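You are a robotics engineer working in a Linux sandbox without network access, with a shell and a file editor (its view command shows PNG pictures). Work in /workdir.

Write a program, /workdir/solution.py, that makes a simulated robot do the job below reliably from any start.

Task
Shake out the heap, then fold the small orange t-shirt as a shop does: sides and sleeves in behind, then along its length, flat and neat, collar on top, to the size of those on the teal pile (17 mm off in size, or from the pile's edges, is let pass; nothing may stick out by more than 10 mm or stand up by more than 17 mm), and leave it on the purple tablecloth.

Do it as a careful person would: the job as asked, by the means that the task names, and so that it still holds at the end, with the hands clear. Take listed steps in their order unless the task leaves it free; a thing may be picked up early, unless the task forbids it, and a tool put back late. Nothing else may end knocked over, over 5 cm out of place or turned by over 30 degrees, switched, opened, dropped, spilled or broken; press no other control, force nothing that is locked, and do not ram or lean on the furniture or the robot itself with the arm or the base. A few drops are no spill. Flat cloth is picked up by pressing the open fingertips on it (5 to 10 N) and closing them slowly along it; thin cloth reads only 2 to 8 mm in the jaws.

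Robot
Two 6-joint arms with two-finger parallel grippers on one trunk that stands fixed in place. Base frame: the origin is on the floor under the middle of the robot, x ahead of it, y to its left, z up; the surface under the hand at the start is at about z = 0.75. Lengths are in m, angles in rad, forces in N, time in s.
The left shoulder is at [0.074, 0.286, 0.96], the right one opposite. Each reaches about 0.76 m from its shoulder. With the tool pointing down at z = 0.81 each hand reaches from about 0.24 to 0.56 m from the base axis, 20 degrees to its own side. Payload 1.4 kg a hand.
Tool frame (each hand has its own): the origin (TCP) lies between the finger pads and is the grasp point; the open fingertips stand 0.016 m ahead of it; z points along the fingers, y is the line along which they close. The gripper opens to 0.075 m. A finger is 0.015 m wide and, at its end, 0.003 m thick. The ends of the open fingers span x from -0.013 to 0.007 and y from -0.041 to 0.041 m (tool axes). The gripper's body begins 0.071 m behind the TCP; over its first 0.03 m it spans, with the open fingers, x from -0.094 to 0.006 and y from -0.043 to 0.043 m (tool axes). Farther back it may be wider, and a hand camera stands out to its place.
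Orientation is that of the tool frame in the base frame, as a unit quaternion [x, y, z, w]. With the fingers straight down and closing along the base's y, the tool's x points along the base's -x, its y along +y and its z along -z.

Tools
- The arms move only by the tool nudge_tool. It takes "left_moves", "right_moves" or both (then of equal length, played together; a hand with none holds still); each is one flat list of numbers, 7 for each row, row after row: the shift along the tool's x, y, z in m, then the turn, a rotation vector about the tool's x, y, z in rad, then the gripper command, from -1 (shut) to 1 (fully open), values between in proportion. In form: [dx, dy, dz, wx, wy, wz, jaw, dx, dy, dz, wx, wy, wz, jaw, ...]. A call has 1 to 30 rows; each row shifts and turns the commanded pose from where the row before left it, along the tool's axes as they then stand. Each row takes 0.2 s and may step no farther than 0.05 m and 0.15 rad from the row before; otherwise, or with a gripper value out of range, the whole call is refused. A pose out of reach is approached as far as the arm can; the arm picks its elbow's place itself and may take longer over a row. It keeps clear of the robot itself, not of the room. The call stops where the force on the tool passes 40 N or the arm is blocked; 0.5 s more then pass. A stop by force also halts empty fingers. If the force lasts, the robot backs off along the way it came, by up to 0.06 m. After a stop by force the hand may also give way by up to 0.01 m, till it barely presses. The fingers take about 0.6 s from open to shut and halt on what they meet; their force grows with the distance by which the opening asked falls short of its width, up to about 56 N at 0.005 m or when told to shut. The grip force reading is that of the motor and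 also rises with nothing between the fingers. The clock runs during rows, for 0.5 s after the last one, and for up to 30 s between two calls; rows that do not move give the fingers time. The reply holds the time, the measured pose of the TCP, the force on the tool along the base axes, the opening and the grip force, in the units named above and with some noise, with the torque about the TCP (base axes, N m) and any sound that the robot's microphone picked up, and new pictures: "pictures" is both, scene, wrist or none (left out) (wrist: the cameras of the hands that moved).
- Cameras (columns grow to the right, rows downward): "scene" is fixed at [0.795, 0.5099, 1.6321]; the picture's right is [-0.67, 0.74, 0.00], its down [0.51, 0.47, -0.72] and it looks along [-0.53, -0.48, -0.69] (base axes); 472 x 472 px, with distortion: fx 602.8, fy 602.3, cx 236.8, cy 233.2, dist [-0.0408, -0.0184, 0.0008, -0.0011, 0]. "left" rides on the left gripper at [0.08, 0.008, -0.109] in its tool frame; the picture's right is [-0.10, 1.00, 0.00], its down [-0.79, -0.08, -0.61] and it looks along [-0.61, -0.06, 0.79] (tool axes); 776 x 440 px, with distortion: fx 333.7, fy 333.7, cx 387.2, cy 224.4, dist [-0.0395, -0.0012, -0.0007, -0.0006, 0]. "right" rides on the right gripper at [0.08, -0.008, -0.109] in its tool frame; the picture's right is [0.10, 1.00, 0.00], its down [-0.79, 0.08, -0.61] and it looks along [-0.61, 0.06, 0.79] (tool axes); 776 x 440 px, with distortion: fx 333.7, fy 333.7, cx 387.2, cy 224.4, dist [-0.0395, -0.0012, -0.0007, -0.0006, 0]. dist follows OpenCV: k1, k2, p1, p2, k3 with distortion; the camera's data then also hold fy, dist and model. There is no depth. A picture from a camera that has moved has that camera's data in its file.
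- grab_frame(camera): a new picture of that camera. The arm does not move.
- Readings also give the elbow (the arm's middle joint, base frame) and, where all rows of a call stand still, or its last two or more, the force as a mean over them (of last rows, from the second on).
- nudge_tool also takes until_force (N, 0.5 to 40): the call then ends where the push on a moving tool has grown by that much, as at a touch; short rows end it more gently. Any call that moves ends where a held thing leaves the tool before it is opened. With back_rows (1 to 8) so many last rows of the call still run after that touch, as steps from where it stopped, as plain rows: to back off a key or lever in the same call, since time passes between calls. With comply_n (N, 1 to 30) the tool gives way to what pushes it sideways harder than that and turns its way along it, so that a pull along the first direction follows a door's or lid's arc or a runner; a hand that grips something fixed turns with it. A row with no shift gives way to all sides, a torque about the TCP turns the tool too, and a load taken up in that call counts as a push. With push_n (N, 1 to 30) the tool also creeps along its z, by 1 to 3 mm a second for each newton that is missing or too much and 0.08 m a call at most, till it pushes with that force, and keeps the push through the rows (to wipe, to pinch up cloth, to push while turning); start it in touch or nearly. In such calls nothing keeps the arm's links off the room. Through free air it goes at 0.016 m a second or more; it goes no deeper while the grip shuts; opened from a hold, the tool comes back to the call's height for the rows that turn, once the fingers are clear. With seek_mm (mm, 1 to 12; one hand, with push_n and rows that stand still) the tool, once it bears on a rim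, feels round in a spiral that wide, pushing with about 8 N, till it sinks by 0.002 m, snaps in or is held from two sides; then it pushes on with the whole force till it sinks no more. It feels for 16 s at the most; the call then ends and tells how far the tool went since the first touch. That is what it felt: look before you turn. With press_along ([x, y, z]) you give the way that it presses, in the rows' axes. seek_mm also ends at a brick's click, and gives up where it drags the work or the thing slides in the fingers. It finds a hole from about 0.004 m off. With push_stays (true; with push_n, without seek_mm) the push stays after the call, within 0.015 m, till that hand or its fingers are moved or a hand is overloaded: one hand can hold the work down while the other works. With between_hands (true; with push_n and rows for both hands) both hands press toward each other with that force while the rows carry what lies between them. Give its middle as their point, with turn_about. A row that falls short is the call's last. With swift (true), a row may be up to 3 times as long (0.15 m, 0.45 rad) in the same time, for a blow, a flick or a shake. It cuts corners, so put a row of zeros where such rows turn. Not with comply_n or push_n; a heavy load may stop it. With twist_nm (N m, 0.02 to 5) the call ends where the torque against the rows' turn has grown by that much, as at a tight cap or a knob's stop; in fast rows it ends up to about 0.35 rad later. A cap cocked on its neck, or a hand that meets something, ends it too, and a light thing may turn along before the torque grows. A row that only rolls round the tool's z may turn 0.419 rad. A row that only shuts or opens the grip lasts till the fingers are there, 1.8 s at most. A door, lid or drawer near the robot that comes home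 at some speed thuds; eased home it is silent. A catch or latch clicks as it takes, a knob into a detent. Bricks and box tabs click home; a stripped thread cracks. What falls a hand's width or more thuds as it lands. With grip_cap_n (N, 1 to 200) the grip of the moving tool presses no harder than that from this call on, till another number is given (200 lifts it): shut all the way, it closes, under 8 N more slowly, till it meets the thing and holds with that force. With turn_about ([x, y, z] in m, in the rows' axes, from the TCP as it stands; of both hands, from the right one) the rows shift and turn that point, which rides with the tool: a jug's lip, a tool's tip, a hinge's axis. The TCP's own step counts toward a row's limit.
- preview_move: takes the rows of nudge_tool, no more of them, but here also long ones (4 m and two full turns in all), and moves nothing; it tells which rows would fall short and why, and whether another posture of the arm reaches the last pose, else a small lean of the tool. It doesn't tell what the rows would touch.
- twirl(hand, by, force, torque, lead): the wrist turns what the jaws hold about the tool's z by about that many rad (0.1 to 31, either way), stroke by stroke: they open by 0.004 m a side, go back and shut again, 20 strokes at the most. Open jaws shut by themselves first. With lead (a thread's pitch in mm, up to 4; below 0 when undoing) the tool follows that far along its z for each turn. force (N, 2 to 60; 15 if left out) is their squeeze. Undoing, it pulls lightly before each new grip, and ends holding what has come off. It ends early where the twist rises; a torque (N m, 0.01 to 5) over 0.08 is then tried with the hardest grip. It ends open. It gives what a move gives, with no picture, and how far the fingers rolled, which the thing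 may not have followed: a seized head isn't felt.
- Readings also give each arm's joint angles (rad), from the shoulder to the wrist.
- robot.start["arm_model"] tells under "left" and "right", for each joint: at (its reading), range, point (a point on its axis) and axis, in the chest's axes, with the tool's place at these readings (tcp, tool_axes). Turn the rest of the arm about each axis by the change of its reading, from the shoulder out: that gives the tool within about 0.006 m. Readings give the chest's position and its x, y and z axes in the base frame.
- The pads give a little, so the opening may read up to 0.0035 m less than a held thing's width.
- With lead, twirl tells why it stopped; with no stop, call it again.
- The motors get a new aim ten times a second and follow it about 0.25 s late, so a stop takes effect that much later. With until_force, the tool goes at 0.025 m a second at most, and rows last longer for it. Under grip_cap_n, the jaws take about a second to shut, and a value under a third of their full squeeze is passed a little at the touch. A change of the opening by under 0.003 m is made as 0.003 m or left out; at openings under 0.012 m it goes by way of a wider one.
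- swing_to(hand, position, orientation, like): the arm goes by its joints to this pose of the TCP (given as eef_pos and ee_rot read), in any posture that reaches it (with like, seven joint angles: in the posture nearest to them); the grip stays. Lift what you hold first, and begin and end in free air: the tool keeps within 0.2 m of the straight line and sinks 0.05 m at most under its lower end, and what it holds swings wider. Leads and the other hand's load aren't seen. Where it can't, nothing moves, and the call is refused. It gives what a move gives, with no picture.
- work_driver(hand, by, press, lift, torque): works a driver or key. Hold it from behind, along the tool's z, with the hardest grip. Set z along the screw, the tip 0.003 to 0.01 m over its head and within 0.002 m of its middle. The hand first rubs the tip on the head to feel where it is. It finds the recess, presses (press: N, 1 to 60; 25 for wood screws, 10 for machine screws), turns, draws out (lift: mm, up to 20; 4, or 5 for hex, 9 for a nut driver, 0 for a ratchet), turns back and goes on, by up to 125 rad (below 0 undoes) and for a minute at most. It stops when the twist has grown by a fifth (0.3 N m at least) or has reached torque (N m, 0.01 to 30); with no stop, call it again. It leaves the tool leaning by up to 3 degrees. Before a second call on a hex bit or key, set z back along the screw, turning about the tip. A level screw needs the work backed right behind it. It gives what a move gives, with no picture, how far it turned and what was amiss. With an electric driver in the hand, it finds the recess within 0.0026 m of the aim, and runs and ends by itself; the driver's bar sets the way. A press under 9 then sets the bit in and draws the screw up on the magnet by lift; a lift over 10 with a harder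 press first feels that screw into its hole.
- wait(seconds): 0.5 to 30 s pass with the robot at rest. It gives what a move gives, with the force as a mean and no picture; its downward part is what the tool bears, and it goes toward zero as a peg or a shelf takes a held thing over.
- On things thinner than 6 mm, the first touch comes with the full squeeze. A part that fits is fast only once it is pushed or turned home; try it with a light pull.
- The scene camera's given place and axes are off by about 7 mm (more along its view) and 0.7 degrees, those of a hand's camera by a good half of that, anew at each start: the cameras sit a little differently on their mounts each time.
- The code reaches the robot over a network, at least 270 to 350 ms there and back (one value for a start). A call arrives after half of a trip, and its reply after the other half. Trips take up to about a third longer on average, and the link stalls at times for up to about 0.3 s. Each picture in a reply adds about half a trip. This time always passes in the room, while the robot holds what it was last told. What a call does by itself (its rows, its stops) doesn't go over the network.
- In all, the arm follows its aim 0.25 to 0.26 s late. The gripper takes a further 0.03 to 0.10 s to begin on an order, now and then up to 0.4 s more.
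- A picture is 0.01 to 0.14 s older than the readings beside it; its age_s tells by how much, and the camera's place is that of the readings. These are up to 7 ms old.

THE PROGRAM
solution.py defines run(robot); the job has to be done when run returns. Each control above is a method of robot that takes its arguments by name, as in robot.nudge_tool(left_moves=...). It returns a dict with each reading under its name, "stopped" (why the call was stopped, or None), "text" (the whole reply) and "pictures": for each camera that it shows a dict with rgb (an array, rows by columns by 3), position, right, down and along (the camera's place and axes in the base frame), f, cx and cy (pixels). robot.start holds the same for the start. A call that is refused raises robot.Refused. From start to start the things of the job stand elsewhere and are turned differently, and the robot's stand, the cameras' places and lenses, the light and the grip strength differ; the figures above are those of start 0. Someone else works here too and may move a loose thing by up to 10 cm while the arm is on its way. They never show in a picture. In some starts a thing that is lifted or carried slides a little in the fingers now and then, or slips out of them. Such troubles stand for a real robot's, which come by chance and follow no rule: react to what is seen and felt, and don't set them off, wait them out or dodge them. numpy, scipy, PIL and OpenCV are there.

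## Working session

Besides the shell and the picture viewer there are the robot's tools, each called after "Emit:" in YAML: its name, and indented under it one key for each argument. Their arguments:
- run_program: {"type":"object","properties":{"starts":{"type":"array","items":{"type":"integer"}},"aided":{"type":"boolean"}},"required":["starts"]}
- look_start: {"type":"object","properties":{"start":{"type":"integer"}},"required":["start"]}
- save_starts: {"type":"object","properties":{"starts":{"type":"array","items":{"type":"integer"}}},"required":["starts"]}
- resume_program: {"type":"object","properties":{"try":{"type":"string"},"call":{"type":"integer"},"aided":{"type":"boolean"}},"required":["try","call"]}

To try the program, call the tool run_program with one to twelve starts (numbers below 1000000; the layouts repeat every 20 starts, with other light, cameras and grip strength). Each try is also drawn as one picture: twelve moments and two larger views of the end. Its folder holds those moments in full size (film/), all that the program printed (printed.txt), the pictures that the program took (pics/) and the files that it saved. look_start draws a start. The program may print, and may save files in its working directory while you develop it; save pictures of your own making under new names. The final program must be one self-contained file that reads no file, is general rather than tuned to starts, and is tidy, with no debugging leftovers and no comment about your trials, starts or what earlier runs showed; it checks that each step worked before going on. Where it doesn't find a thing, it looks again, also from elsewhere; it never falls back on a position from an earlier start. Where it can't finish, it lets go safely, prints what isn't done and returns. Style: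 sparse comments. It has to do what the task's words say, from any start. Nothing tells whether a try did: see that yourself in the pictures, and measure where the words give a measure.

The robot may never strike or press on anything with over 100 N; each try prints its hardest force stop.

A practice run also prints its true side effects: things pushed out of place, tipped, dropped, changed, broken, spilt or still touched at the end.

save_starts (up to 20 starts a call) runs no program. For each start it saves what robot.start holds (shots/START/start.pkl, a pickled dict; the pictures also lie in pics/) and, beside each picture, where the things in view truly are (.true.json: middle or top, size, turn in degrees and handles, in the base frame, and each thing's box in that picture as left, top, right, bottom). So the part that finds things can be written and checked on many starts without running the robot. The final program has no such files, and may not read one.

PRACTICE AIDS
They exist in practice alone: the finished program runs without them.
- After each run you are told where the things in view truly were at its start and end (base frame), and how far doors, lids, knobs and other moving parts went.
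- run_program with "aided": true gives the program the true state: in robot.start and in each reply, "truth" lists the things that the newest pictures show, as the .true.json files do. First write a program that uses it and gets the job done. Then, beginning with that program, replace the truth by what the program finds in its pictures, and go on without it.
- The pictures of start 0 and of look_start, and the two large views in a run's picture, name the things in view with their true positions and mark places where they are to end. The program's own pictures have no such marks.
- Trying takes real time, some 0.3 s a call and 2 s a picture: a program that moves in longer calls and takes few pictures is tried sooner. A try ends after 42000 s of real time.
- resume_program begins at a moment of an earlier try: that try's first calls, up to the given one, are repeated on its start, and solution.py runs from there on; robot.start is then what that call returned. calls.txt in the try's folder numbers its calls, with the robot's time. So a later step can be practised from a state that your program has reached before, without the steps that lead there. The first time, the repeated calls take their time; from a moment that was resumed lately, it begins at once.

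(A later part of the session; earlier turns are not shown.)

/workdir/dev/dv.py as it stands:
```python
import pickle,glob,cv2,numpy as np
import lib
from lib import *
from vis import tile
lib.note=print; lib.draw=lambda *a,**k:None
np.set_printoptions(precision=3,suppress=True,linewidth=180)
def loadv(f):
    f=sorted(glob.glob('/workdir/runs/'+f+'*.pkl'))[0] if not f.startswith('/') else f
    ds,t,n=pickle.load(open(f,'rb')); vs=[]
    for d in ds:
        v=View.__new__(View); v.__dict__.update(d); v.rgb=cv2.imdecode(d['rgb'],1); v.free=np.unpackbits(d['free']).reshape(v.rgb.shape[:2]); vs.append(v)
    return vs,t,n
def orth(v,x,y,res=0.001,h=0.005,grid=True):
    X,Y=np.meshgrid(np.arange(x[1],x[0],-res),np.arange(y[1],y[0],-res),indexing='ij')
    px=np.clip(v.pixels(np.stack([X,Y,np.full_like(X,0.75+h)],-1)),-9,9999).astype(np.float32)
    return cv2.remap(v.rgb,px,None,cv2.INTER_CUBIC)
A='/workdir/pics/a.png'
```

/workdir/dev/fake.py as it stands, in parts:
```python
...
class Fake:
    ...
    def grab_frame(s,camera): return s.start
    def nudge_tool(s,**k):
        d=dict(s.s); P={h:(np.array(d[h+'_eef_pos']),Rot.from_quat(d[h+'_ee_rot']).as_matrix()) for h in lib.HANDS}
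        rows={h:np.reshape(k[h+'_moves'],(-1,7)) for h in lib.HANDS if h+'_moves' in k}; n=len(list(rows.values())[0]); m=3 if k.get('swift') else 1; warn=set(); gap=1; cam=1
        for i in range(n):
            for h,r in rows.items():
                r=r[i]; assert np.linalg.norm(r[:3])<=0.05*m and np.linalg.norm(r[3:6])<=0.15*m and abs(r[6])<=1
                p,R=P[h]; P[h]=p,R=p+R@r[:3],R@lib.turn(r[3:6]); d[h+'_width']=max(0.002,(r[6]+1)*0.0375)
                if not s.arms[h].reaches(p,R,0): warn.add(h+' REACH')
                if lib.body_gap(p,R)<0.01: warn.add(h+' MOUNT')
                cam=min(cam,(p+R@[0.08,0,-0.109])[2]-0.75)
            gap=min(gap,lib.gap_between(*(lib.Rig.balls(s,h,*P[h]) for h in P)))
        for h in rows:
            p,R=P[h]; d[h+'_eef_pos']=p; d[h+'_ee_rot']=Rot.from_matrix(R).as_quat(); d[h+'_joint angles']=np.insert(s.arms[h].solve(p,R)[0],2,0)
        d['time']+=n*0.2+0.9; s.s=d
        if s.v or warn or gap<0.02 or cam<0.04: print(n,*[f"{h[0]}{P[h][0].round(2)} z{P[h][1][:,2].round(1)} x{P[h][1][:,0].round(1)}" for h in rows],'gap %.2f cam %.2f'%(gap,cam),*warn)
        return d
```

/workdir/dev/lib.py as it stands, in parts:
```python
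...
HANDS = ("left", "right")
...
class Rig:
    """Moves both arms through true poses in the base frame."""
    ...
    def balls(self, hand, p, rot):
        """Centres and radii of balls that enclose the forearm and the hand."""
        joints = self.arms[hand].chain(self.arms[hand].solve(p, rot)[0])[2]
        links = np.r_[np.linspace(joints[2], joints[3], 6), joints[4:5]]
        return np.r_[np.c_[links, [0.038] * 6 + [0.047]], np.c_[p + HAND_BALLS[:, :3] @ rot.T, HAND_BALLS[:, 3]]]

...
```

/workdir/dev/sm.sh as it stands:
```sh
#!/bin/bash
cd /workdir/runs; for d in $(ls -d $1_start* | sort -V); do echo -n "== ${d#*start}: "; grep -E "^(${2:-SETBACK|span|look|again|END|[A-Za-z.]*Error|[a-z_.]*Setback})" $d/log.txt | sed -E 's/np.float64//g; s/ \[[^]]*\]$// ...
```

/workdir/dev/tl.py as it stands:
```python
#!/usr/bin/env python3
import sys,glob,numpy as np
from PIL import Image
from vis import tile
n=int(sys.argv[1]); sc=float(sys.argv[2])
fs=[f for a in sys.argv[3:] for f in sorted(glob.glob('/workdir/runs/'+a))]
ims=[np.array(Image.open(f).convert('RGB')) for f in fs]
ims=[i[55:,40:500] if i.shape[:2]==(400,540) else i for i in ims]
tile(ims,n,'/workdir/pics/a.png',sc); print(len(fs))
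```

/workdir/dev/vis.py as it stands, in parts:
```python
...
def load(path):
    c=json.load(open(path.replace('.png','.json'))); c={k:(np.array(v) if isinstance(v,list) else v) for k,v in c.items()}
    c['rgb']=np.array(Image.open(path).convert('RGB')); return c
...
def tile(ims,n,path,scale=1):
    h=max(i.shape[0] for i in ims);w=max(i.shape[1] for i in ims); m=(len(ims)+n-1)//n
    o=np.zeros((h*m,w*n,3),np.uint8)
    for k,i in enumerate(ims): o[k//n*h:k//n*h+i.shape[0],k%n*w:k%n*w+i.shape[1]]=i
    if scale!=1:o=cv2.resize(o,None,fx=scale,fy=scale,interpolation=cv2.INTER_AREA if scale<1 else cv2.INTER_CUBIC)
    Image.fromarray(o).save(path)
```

```bash
cd /workdir/dev; ./sm.sh 013 "SETBACK|span|look|again|[A-Za-z.]*Error|[a-z_.]*Setback" 70; python3 tl.py 4 1.0 '013_start*/d*_fold.png'
```

```text
== 0: look 0.37 C open 0.2;span 0.495;look 0.947 C P open 0.68;look 0.925 C open 0.8;look 0.96 C P open 0.76;look 0.965 C open 0.76;again 0.902;
== 1: look 0.37 C open 0.2;span 0.411;look 0.965 C open 0.61;span 0.517;look 0.951 C open 0.66;look 0.898 C open 0.75;look 0.97 C P open 0.79;look 0.962 C open 0.76;again 0.905;
== 2: look 0.332 C open 0.2;SETBACK the shirt is out of reach;look 0.579 C open 0.2;SETBACK the shirt is no longer where it was seen;look 0.569 C open 0.2;SETBACK the shirt is no longer where it was seen;look 0.586 C open 0.2;SETBACK the shirt is no longer where it was seen;look 0.584 C open 0.2;SETBACK the shirt is no longer where it was seen;look 0.589 C open 0.2;SETBACK the shirt is no longer where it was seen;look 0.564 C open 0.2;SETBACK the shirt is no longer where it was seen;look 0.592 C open 0.2;
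== 4: look 0.406 C open 0.19;span 0.502;look 0.926 C P open 0.67;look 0.946 C open 0.78;look 0.969 C open 0.79;again 0.901;
== 6: look 0.394 C open 0.19;span 0.466;look 0.923 C P open 0.64;look 0.947 C open 0.78;again 0.883;
== 8: look 0.389 C open 0.19;span 0.477;look 0.961 C open 0.7;span 0.522;look 0.916 C open 0.6;look 0.888 C open 0.72;look 0.971 C P open 0.81;look 0.951 C open 0.76;again 0.919;
== 10: look 0.404 C open 0.19;span 0.48;look 0.933 C P open 0.65;look 0.961 C open 0.85;look 0.969 C P open 0.78;look 0.97 C open 0.73;again 0.906;
== 11: look 0.379 C open 0.19;span 0.474;look 0.931 C P open 0.65;span 0.507;look 0.963 C open 0.67;look 0.909 C P open 0.74;look 0.964 C open 0.75;again 0.858;
== 12: look 0.414 C open 0.19;span 0.482;look 0.953 C P open 0.65;look 0.916 C open 0.81;look 0.972 C P open 0.79;look 0.895 C open 0.63;again 0.896;
== 17: look 0.371 C open 0.19;span 0.453;look 0.957 C open 0.73;span 0.476;look 0.953 C open 0.61;look 0.851 C open 0.67;look 0.969 C P open 0.84;look 0.962 C open 0.76;again 0.922;
== 18: look 0.375 C open 0.19;span 0.449;look 0.956 C open 0.74;span 0.507;look 0.955 C open 0.61;look 0.879 C open 0.72;look 0.972 C P open 0.79;look 0.958 C open 0.76;again 0.882;
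== 19: look 0.38 C open 0.19;span 0.439;look 0.951 C open 0.73;span 0.48;look 0.934 C open 0.59;look 0.809 C open 0.61;span 0.477;look 0.84 C open 0.5;span 0.458;look 0.948 C P open 0.75;span 0.519;look 0.928 C open 0.62;look 0.843 C P open 0.66;
10
```

View /workdir/pics/a.png

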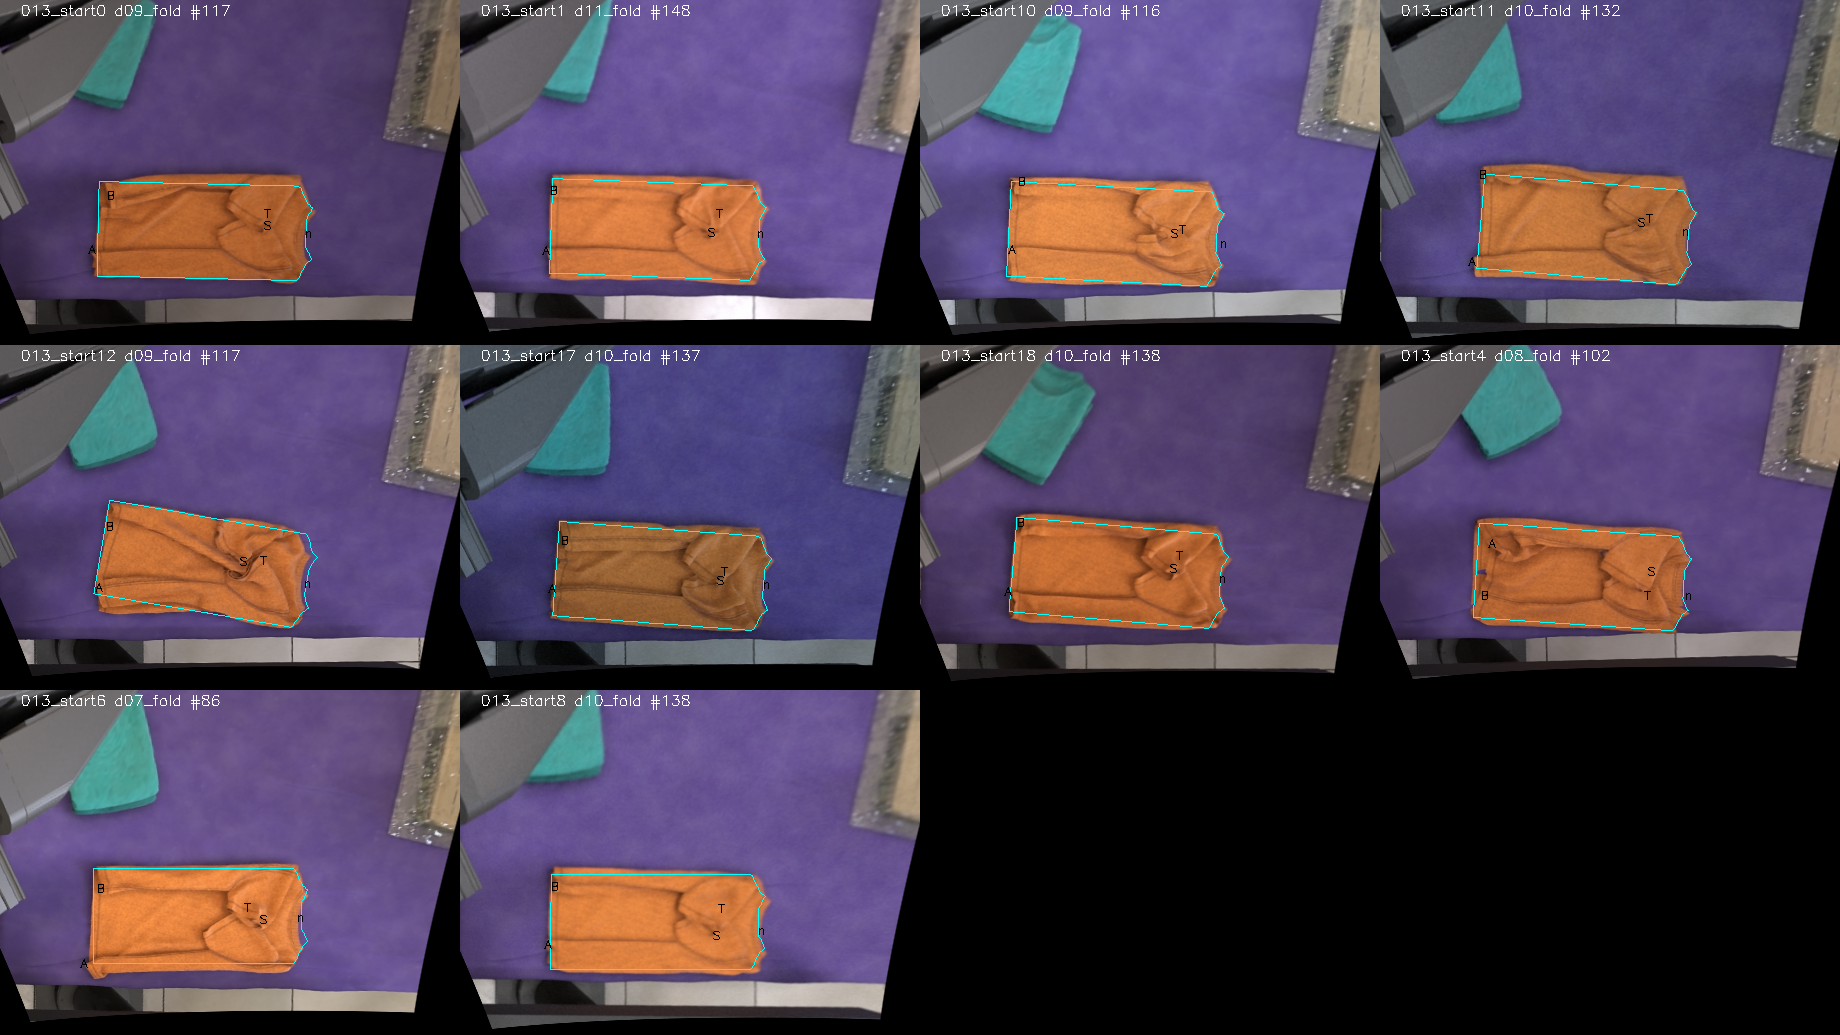

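```bash
cd /workdir/runs; for k in 4 6 8 10 11 12 17 18 0 1; do echo "== $k"; grep -E "^\{'rounds" 013_start$k/log.txt | sed "s/'//g" | cut -c12-; grep -E "^(edges|  widths)" 013_start$k/log.txt; grep -E "^(strip|end)" 013_start$k/log.txt | grep -o "'top_z': [0-9.]*" | tr '\n' ' '; tail -4 013_start$k/log.txt | grep -v "^$" | grep -i "setback\|error" | tail -1 | cut -c1-200; done; cd ../dev; python3 - <<'E'
from dv import *
ims=[]
for k in (6,8,1):
    vs,t,n=loadv(f'013_start{k}/d*_end'); print(k,t)
    for v in vs: ims.append(orth(v,(0.19,0.47),(-0.1,0.22),0.0007,0.012))
tile(ims,4,A,1)
E
```

```text
== 4
 taut: 0.0, line: 0.102, line0: 0.11, tilt: 0, lay_back: 0, lay_open: 0.044, open: 0.028, bite: 0.01, side_tilt: 0.9, top_in: 0.018, top_cross: 0, top_bite: 0.016, top_open: 0.028, top_h: 0.06, top_spare: 0.03, top_tilt: 0, top_sweep: 0.03}
  widths [0.0014, 0.0023]
edges [ 0.234  0.134  0.214 -0.256  0.446  0.119  0.419 -0.27 ] widths [0.212 0.205] len 0.4360607256166205
  widths [0.0, 0.0025]
'top_z': 0.79 <run_path>.Setback: the left hand has lost the cloth
== 6
 taut: 0.0, line: 0.102, line0: 0.145, tilt: 0, lay_back: 0, lay_open: 0.044, open: 0.036, bite: 0.013, side_tilt: 0.5, top_in: 0.018, top_cross: 1, top_bite: 0.013, top_open: 0.028, top_h: 0.06, top_spare: 0.023, top_tilt: 0, top_sweep: 0.03}
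  widths [0.0022, 0.0022]
edges [ 0.225  0.131  0.228 -0.259  0.434  0.131  0.442 -0.259] widths [0.209 0.214] len 0.4479634673396524
  widths [0.0022, 0.0048]
'top_z': 0.777 'top_z': 0.801 == 8
 taut: 0.012, line: 0.102, line0: 0.11, tilt: 1, lay_back: 0, lay_open: 0.044, open: 0.028, bite: 0.01, side_tilt: 0, top_in: 0.018, top_cross: 0, top_bite: 0.016, top_open: 0.036, top_h: 0.06, top_spare: 0.03, top_tilt: 0, top_sweep: 0.03}
  widths [0.0022, 0.0022]
edges [ 0.224  0.137  0.226 -0.253  0.434  0.137  0.421 -0.253] widths [0.209 0.196] len 0.44290304077344994
  widths [0.0023, 0.0035]
'top_z': 0.783 <run_path>.Setback: a hand did not follow
== 10
 taut: 0.012, line: 0.102, line0: 0.145, tilt: 1, lay_back: 0.01, lay_open: 0.022, open: 0.036, bite: 0.013, side_tilt: 0.9, top_in: 0.018, top_cross: 1, top_bite: 0.013, top_open: 0.036, top_h: 0.06, top_spare: 0.030999999999999996, top_tilt: 0, top_sweep: 0.03}
  widths [0.0022, 0.0024]
edges [ 0.226  0.147  0.217 -0.244  0.436  0.136  0.423 -0.254] widths [0.21  0.206] len 0.4308920067354677
'top_z': 0.776 <run_path>.Setback: a pose was out of reach
== 11
 taut: 0.0, line: 0.102, line0: 0.11, tilt: 0, lay_back: 0.01, lay_open: 0.022, open: 0.028, bite: 0.01, side_tilt: 0.5, top_in: 0.018, top_cross: 0, top_bite: 0.016, top_open: 0.028, top_h: 0.06, top_spare: 0.03, top_tilt: 0.3, top_sweep: 0.03}
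  widths [0.0022, 0.0019]
edges [ 0.238  0.126  0.223 -0.264  0.46   0.108  0.432 -0.281] widths [0.223 0.21 ] len 0.4385677516550207
  widths [0.0, 0.0019]
'top_z': 0.78 <run_path>.Setback: the left hand has lost the cloth
== 12
 taut: 0.0, line: 0.102, line0: 0.145, tilt: 0, lay_back: 0.01, lay_open: 0.022, open: 0.036, bite: 0.013, side_tilt: 0, top_in: 0.018, top_cross: 1, top_bite: 0.013, top_open: 0.028, top_h: 0.06, top_spare: 0.023, top_tilt: 0.3, top_sweep: 0.03}
  widths [0.0032, 0.0022]
edges [ 0.278  0.134  0.225 -0.253  0.477  0.1    0.421 -0.286] widths [0.202 0.199] len 0.4211728607709378
'top_z': 0.788 <run_path>.Setback: the left hand cannot reach [ 0.23 -0.29  0.77]
== 17
 taut: 0.012, line: 0.102, line0: 0.11, tilt: 1, lay_back: 0, lay_open: 0.044, open: 0.028, bite: 0.01, side_tilt: 0.9, top_in: 0.018, top_cross: 0, top_bite: 0.016, top_open: 0.036, top_h: 0.09, top_spare: 0.03, top_tilt: 0.3, top_sweep: 0.03}
  widths [0.0025, 0.0022]
edges [ 0.24   0.134  0.215 -0.255  0.437  0.12   0.423 -0.27 ] widths [0.198 0.208] len 0.4401780586412245
'top_z': 0.78 <run_path>.Setback: the left hand cannot reach [ 0.23 -0.28  0.8 ]
== 18
 taut: 0.012, line: 0.102, line0: 0.145, tilt: 1, lay_back: 0, lay_open: 0.044, open: 0.036, bite: 0.013, side_tilt: 0.5, top_in: 0.018, top_cross: 1, top_bite: 0.013, top_open: 0.036, top_h: 0.09, top_spare: 0.030999999999999996, top_tilt: 0.3, top_sweep: 0.03}
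  widths [0.0027, 0.0027]
edges [ 0.239  0.142  0.216 -0.247  0.454  0.124  0.426 -0.265] widths [0.215 0.211] len 0.4386361575699945
'top_z': 0.782 <run_path>.Setback: a pose was out of reach
== 0
 taut: 0.0, line: 0.102, line0: 0.145, tilt: 0, lay_back: 0.01, lay_open: 0.022, open: 0.036, bite: 0.013, side_tilt: 0.9, top_in: 0.018, top_cross: 1, top_bite: 0.013, top_open: 0.028, top_h: 0.09, top_spare: 0.023, top_tilt: 0, top_sweep: 0.03}
  widths [0.0026, 0.0026]
edges [ 0.236  0.125  0.227 -0.265  0.435  0.12   0.443 -0.27 ] widths [0.199 0.217] len 0.4439164669432427
'top_z': 0.778 <run_path>.Setback: a pose was out of reach
== 1
 taut: 0.012, line: 0.102, line0: 0.11, tilt: 1, lay_back: 0.01, lay_open: 0.022, open: 0.028, bite: 0.01, side_tilt: 0.5, top_in: 0.018, top_cross: 0, top_bite: 0.016, top_open: 0.036, top_h: 0.09, top_spare: 0.03, top_tilt: 0, top_sweep: 0.03}
  widths [0.0022, 0.0022]
edges [ 0.233  0.14   0.226 -0.25   0.44   0.133  0.431 -0.257] widths [0.207 0.205] len 0.43833910396371567
  widths [0.0022, 0.0022]
'top_z': 0.782 <run_path>.Setback: a hand did not follow
6 {'name': 'small orange t-shirt', 'centre': [0.331, 0.046, 0.761], 'corners': [[0.438, -0.037, 0.772], [0.436, 0.134, 0.773], [0.214, 0.134, 0.763], [0.224, -0.046, 0.767]], 'top_z': 0.801, 'own_corners': [[0.24, 0.153, 0.752], [0.391, 0.123, 0.758], [0.318, 0.095, 0.757], [0.341, 0.058, 0.766]], 'lies_open': 0.31, 'neck': [0.33, 0.159, 0.752]}Traceback (most recent call last):
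  File "<stdin>", line 4, in <module>
  File "/workdir/dev/dv.py", line 8, in loadv
    f=sorted(glob.glob('/workdir/runs/'+f+'*.pkl'))[0] if not f.startswith('/') else f
      ~~~~~~~~~~~~~~~~~~~~~~~~~~~~~~~~~~~~~~~~~~~~~^^^
IndexError: list index out of range
```

View /workdir/pics/a.png

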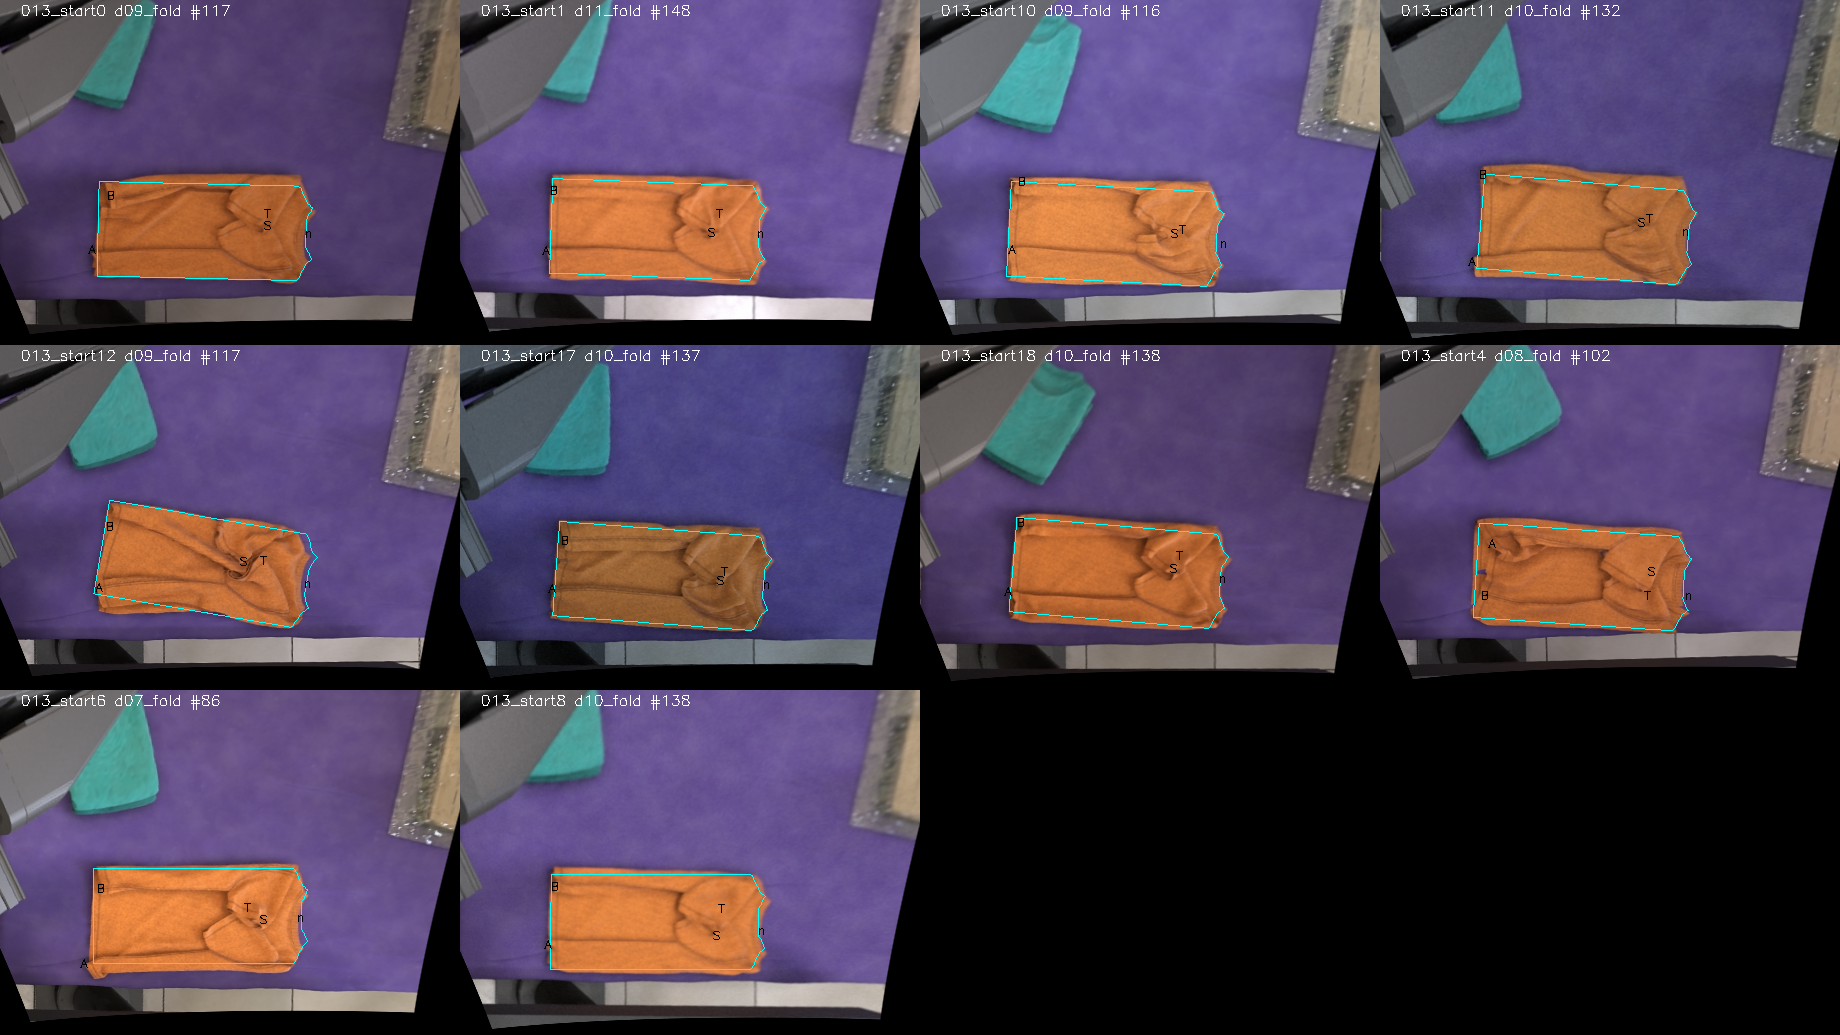

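```bash
cd /workdir/runs; for k in 8 10; do echo "== $k"; sed -n '/^edges/,$p' 013_start$k/log.txt | grep -v "truth\|^  File\|^    \|grab_" | cut -c1-330; done; for k in 4 6 11 1 0 18 17 12; do echo == $k; sed -n '/^edges/,$p' 013_start$k/log.txt | grep "hover\|short" | cut -c1-400; done; ls 013_start8 013_start8/film
```

```text
== 8
edges [ 0.224  0.137  0.226 -0.253  0.434  0.137  0.421 -0.253] widths [0.209 0.196] len 0.44290304077344994
line [ 0.228 -0.069  0.424 -0.072]
#139 [ 1802| 317.3] nudge  left_moves=30 right_moves=30 | l [ 0.248 -0.253  0.839] F=[2.4, -3.5, 0.1] w=36.0 g=0.1 | r [ 0.392 -0.268  0.847] F=[-3.3, -0.1, 0.4] w=36.0 g=0.0
#140 [ 1803| 318.4] nudge  left_moves=1 right_moves=1 | l [ 0.248 -0.253  0.839] F=[1.2, -2.6, 0.5] w=36.0 g=0.1 | r [ 0.392 -0.267  0.843] F=[-2.1, -0.8, 0.2] w=36.0 g=0.0
  hover left [ 0.246 -0.266] [ 0.004 -0.008] 0.94 yaw -91 out -91 lean 33
  hover right [ 0.402 -0.266] [0.    0.004] 0.95 yaw -81 out -91 lean 0
#143 [ 1810| 321.1] nudge  left_moves=4 right_moves=4 | l [ 0.254 -0.264  0.769] F=[-2.5, 4.4, 5.8] w=35.9 g=0.0 | r [ 0.394 -0.263  0.767] F=[1.1, -0.8, 2.0] w=36.0 g=0.0
#144 [ 1822| 322.8] nudge  left_moves=4 right_moves=4 push_n=6 | l [ 0.254 -0.265  0.769] F=[-2.5, 7.6, 7.7] w=35.9 g=0.0 | r [ 0.394 -0.263  0.765] F=[-1.6, -1.4, 8.4] w=36.0 g=0.3
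#145 [ 1884| 330.5] nudge  left_moves=5 right_moves=5 push_n=6 | l [ 0.259 -0.27   0.768] F=[-0.4, 4.0, 7.7] w=2.3 g=41.9 | r [ 0.386 -0.263  0.765] F=[-1.8, -1.0, 8.2] w=3.5 g=50.0
  widths [0.0023, 0.0035]
#148 [ 1905| 332.8] nudge  left_moves=2 right_moves=2 | l [ 0.257 -0.254  0.772] F=[3.7, -6.1, 0.4] w=2.3 g=41.8 | r [ 0.39  -0.255  0.779] F=[-2.3, -1.0, -1.2] w=3.5 g=49.4
#149 [ 1949| 338.1] nudge  right_moves=22 left_moves=22 | l [0.257 0.117 0.789] F=[4.1, -0.2, 1.4] w=2.3 g=41.5 | r [0.405 0.085 0.789] F=[-6.3, -2.2, 0.3] w=3.5 g=50.3
#150 [ 1960| 339.1] nudge  left_moves=1 right_moves=1 | l [0.252 0.115 0.783] F=[4.9, 0.8, 1.8] w=2.3 g=41.8 | r [0.402 0.087 0.782] F=[-7.2, -3.9, 3.5] w=3.5 g=50.0
#151 [ 1970| 340.1] nudge  left_moves=1 | l [0.248 0.115 0.778] F=[6.3, -0.4, 1.2] w=2.3 g=41.5
  folded to [0.258 0.103 0.785] [0.407 0.088 0.784] [0.256 0.105 0.784] [0.407 0.089 0.784]
   -> d12_held
#154 [ 2005| 343.3] nudge  right_moves=1 left_moves=1 | l [0.226 0.125 0.773] F=[1.7, 0.2, -0.1] w=28.3 g=0.0 | r [0.413 0.091 0.781] F=[0.2, 1.2, 2.1] w=25.9 g=0.2
#155 [ 2020| 345.4] nudge  right_moves=6 left_moves=6 | l [0.233 0.149 0.851] F=[0.6, -0.4, -1.8] w=28.3 g=0.0 | r [0.414 0.121 0.856] F=[0.0, -1.8, -1.8] w=28.8 g=0.0
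#156 [ 2027| 351.6] nudge  left_moves=26 right_moves=26 | l [0.465 0.222 1.268] F=[-1.8, -1.3, -3.0] w=0.0 g=41.7 | r [ 0.336 -0.351  1.086] F=[0.9, -0.2, 0.8] w=0.0 g=45.2
Traceback (most recent call last):
<run_path>.Setback: a hand did not follow

END cpu 37
== 10
edges [ 0.226  0.147  0.217 -0.244  0.436  0.136  0.423 -0.254] widths [0.21  0.206] len 0.4308920067354677
line [ 0.223 -0.056  0.428 -0.062]
#117 [ 1619| 276.7] nudge  left_moves=30 right_moves=30 | l [ 0.225 -0.281  0.86 ] F=[-2.3, 4.8, -0.2] w=36.0 g=0.1 | r [ 0.395 -0.275  0.886] F=[-4.2, 0.3, -0.2] w=36.0 g=0.1
#118 [ 1620| 277.9] nudge  left_moves=3 right_moves=3 | l [ 0.225 -0.281  0.86 ] F=[-0.5, 3.8, -0.1] w=36.0 g=0.0 | r [ 0.395 -0.272  0.871] F=[-3.9, 0.3, -0.9] w=36.0 g=0.1 right hand out of reach, approached as far as the arm can: row 2 (row 2: the arm would meet the other arm; short by 0.012 m and 0.105 rad)
Traceback (most recent call last):
<run_path>.Setback: a pose was out of reach

END cpu 36
== 4
  hover left [ 0.233 -0.26 ] [-0.004 -0.012] 0.94 yaw -93 out -93 lean 33
  hover right [ 0.399 -0.27 ] [ 0.002 -0.002] 0.97 yaw -73 out -93 lean 0
== 6
  hover left [ 0.248 -0.261] [ 0.   -0.01] 0.97 yaw -79 out -89 lean 33
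  hover right [ 0.424 -0.267] [0.    0.002] 0.98 yaw -29 out -89 lean -10
== 11
  hover left [ 0.237 -0.274] [-0.008 -0.016] 0.93 yaw -93 out -93 lean 38
  hover right [ 0.413 -0.276] [-0.002  0.   ] 0.95 yaw 87 out -93 lean 10
== 1
  hover left [ 0.24  -0.262] [-0.002 -0.014] 0.96 yaw -91 out -91 lean 33
  hover right [ 0.41  -0.264] [0. 0.] 0.94 yaw -81 out -91 lean 0
== 0
#118 [ 1729| 293.6] nudge  left_moves=30 right_moves=30 | l [ 0.246 -0.287  0.855] F=[0.4, 0.7, -0.6] w=28.1 g=0.1 | r [ 0.421 -0.279  0.864] F=[-3.1, -0.7, -0.3] w=28.1 g=0.1 right hand out of reach, approached as far as the arm can: row 30 (row 30: the arm would meet the other arm; short by 0.013 m and 0.105 rad)
    self.go({h: (p + hover * UP, rot) for h, (p, rot) in poses.items()}, dict.fromkeys(poses, jaw_for(opening)))
== 18
#140 [ 1838| 314.3] nudge  left_moves=4 right_moves=4 | l [ 0.243 -0.277  0.858] F=[0.1, 0.0, 1.6] w=35.9 g=0.0 | r [ 0.411 -0.271  0.861] F=[-3.7, 0.8, -0.9] w=35.9 g=0.0 right hand out of reach, approached as far as the arm can: row 3 (row 3: the arm would meet the other arm; short by 0.012 m and 0.105 rad)
    self.go({h: (p + hover * UP, rot) for h, (p, rot) in poses.items()}, dict.fromkeys(poses, jaw_for(opening)))
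== 17
  hover left [ 0.233 -0.264] [-0.006 -0.014] 0.94 yaw -93 out -93 lean 33
  hover right [ 0.403 -0.272] [0.002 0.   ] 0.96 yaw -83 out -93 lean -10
== 12
  hover left [ 0.24  -0.269] [-0.012 -0.02 ] 0.9 yaw -98 out -98 lean 38
  hover right [ 0.404 -0.267] [-0.002  0.   ] 0.95 yaw -28 out -98 lean -20
013_start8:
cal.pkl
calls.txt
d01_look.pkl
d01_look.png
d02_tail.pkl
d02_tail.png
d03_look.pkl
d03_look.png
d04_look.pkl
d04_look.png
d05_look.pkl
d05_look.png
d06_look.pkl
d06_look.png
d07_look.pkl
d07_look.png
d09_held.pkl
d09_held.png
d10_fold.pkl
d10_fold.png
d12_held.pkl
d12_held.png
film
film.png
log.txt
pics
printed.txt
rec.pkl
s08_pinched_left.png
s08_pinched_right.png
s11_pinched_left.png
s11_pinched_right.png
solution.py

013_start8/film:
00_0s.png
01_21s.png
02_60s.png
03_78s.png
04_96s.png
05_115s.png
06_151s.png
07_182s.png
08_216s.png
09_255s.png
10_308s.png
11_352s.png
```

View /workdir/runs/013_start1/film.png

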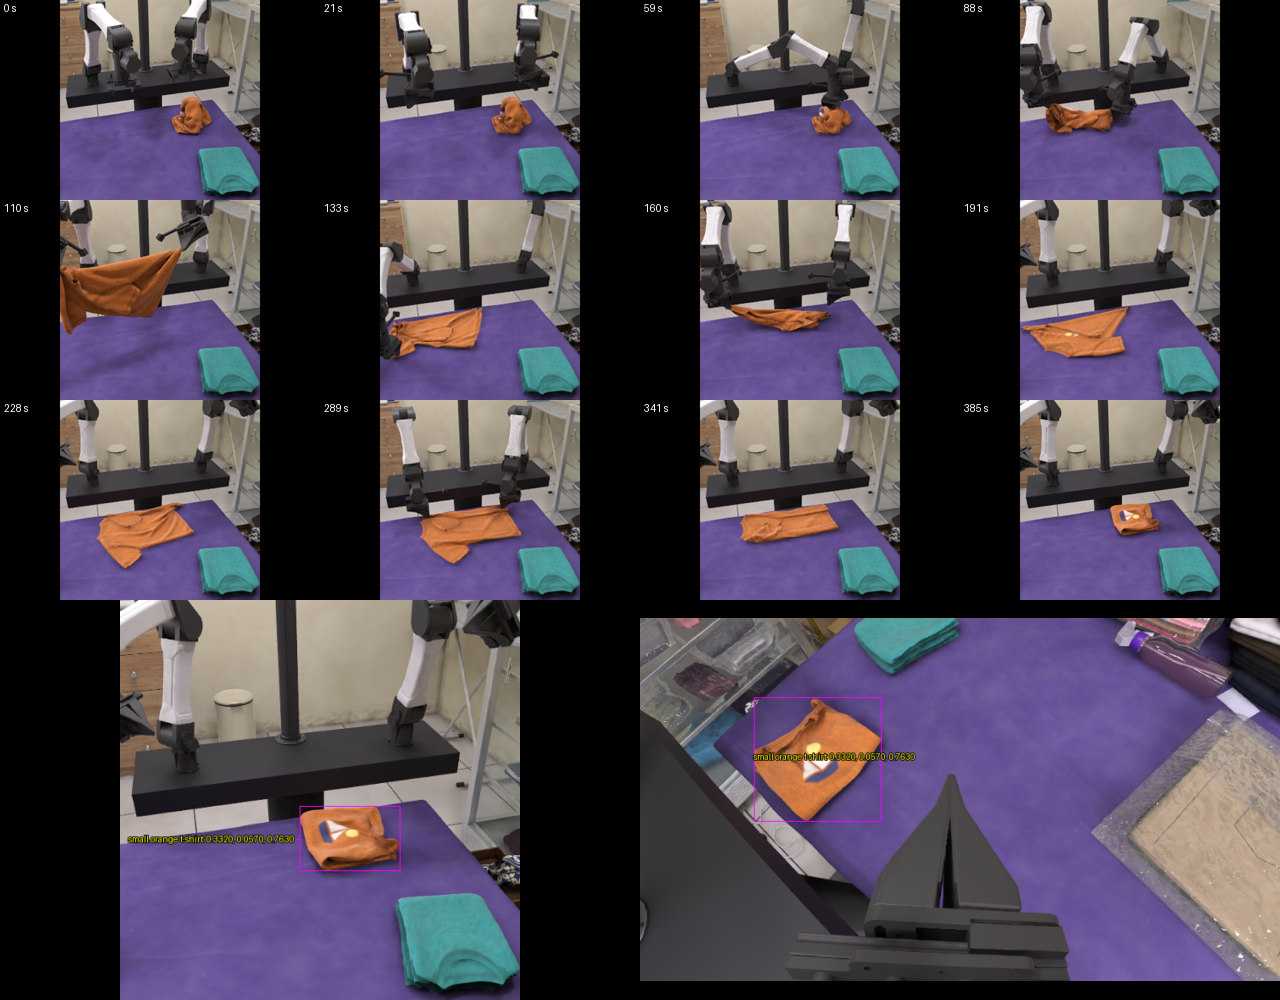

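```bash
cd /workdir/dev; python3 - <<'E'
from dv import *
from PIL import Image
ims=[]
for k in (6,8,1):
    vs,t,n=loadv(sorted(glob.glob(f'/workdir/runs/013_start{k}/d*_held.pkl'))[-1])
    ims+=[cv2.resize(v.rgb[:,130:660],(480,400)) for v in vs]
    f=np.array(Image.open(sorted(glob.glob(f'/workdir/runs/013_start{k}/film/*'))[-1]).convert('RGB'))
    ims.append(cv2.resize(f[230:350,200:344],(480,400),interpolation=cv2.INTER_CUBIC))
    vs,t,n=loadv(f'013_start6/d*_end')
    ims.append(cv2.resize(orth(vs[{6:0,8:2,1:3}[k]],(0.19,0.47),(-0.11,0.226),0.0007,0.012),(480,400)))
tile(ims,4,A,1)
E
```

```text
(no output)
```

View /workdir/pics/a.png

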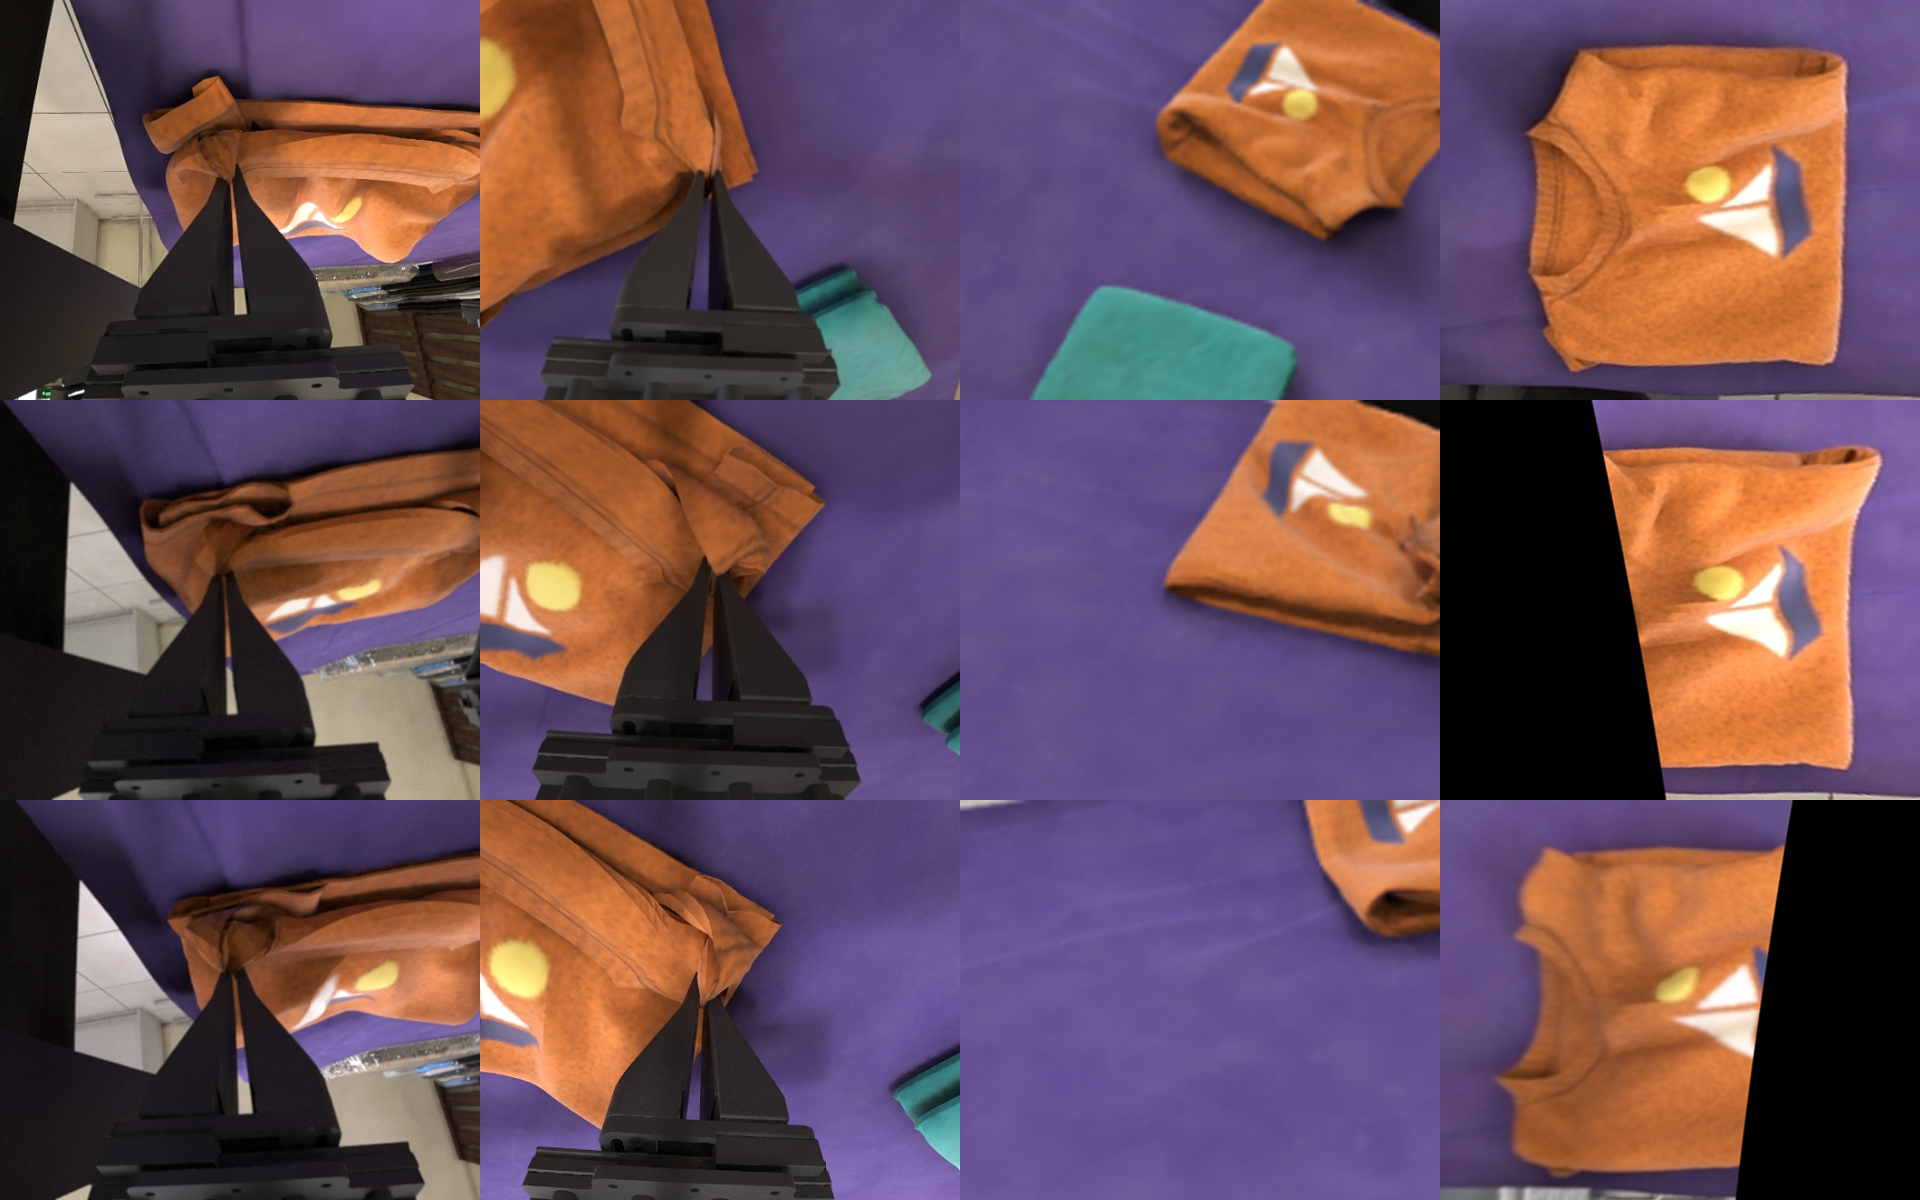

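```bash
cd /workdir/dev; python3 - <<'E'
from dv import *
ims=[]
for k in (8,11,1,4,17,12,6,18,10,0):
    vs,t,n=loadv(f'013_start{k}/d*_fold')
    a=orth(vs[2],(0.2,0.48),(-0.07,0.17),0.0008,0.008); b=orth(vs[3],(0.2,0.48),(-0.33,-0.07),0.0008,0.008)
    im=np.ascontiguousarray(np.concatenate([a,b],1)); cv2.putText(im,f"{k} {t['top_z']}",(5,18),0,0.6,(255,255,255)); ims.append(im)
tile(ims,3,A,1)
# arm gaps at refusals
from fake import Fake
for k in (10,0,18,6,8,1,4,11,12,17):
    rec=pickle.load(open(f'/workdir/runs/013_start{k}/rec.pkl','rb')); f=Fake(k)
    gs=[]
    for n,name,kw,tag,r in rec:
        if name=='nudge_tool':
            P={h:(np.array(r[h+'_eef_pos']),Rotation.from_quat(r[h+'_ee_rot']).as_matrix()) for h in HANDS}
            a,b=[Rig.balls(f,h,*P[h]) for h in HANDS]; D=np.linalg.norm(a[:,None,:3]-b[None,:,:3],axis=2)-a[:,None,3]-b[None,:,3]
            gs.append((round(D.min(),3),n,np.unravel_index(D.argmin(),D.shape)))
    print(k,min(gs), r['left_joint angles'] if k in (8,1,6) else '')
E
```

```text
10 (np.float64(0.054), 118, (np.int64(6), np.int64(0))) 
0 (np.float64(0.054), 118, (np.int64(6), np.int64(1))) 
18 (np.float64(0.05), 140, (np.int64(6), np.int64(0))) Traceback (most recent call last):
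  File "<stdin>", line 18, in <module>
KeyError: 'left_joint angles'
```

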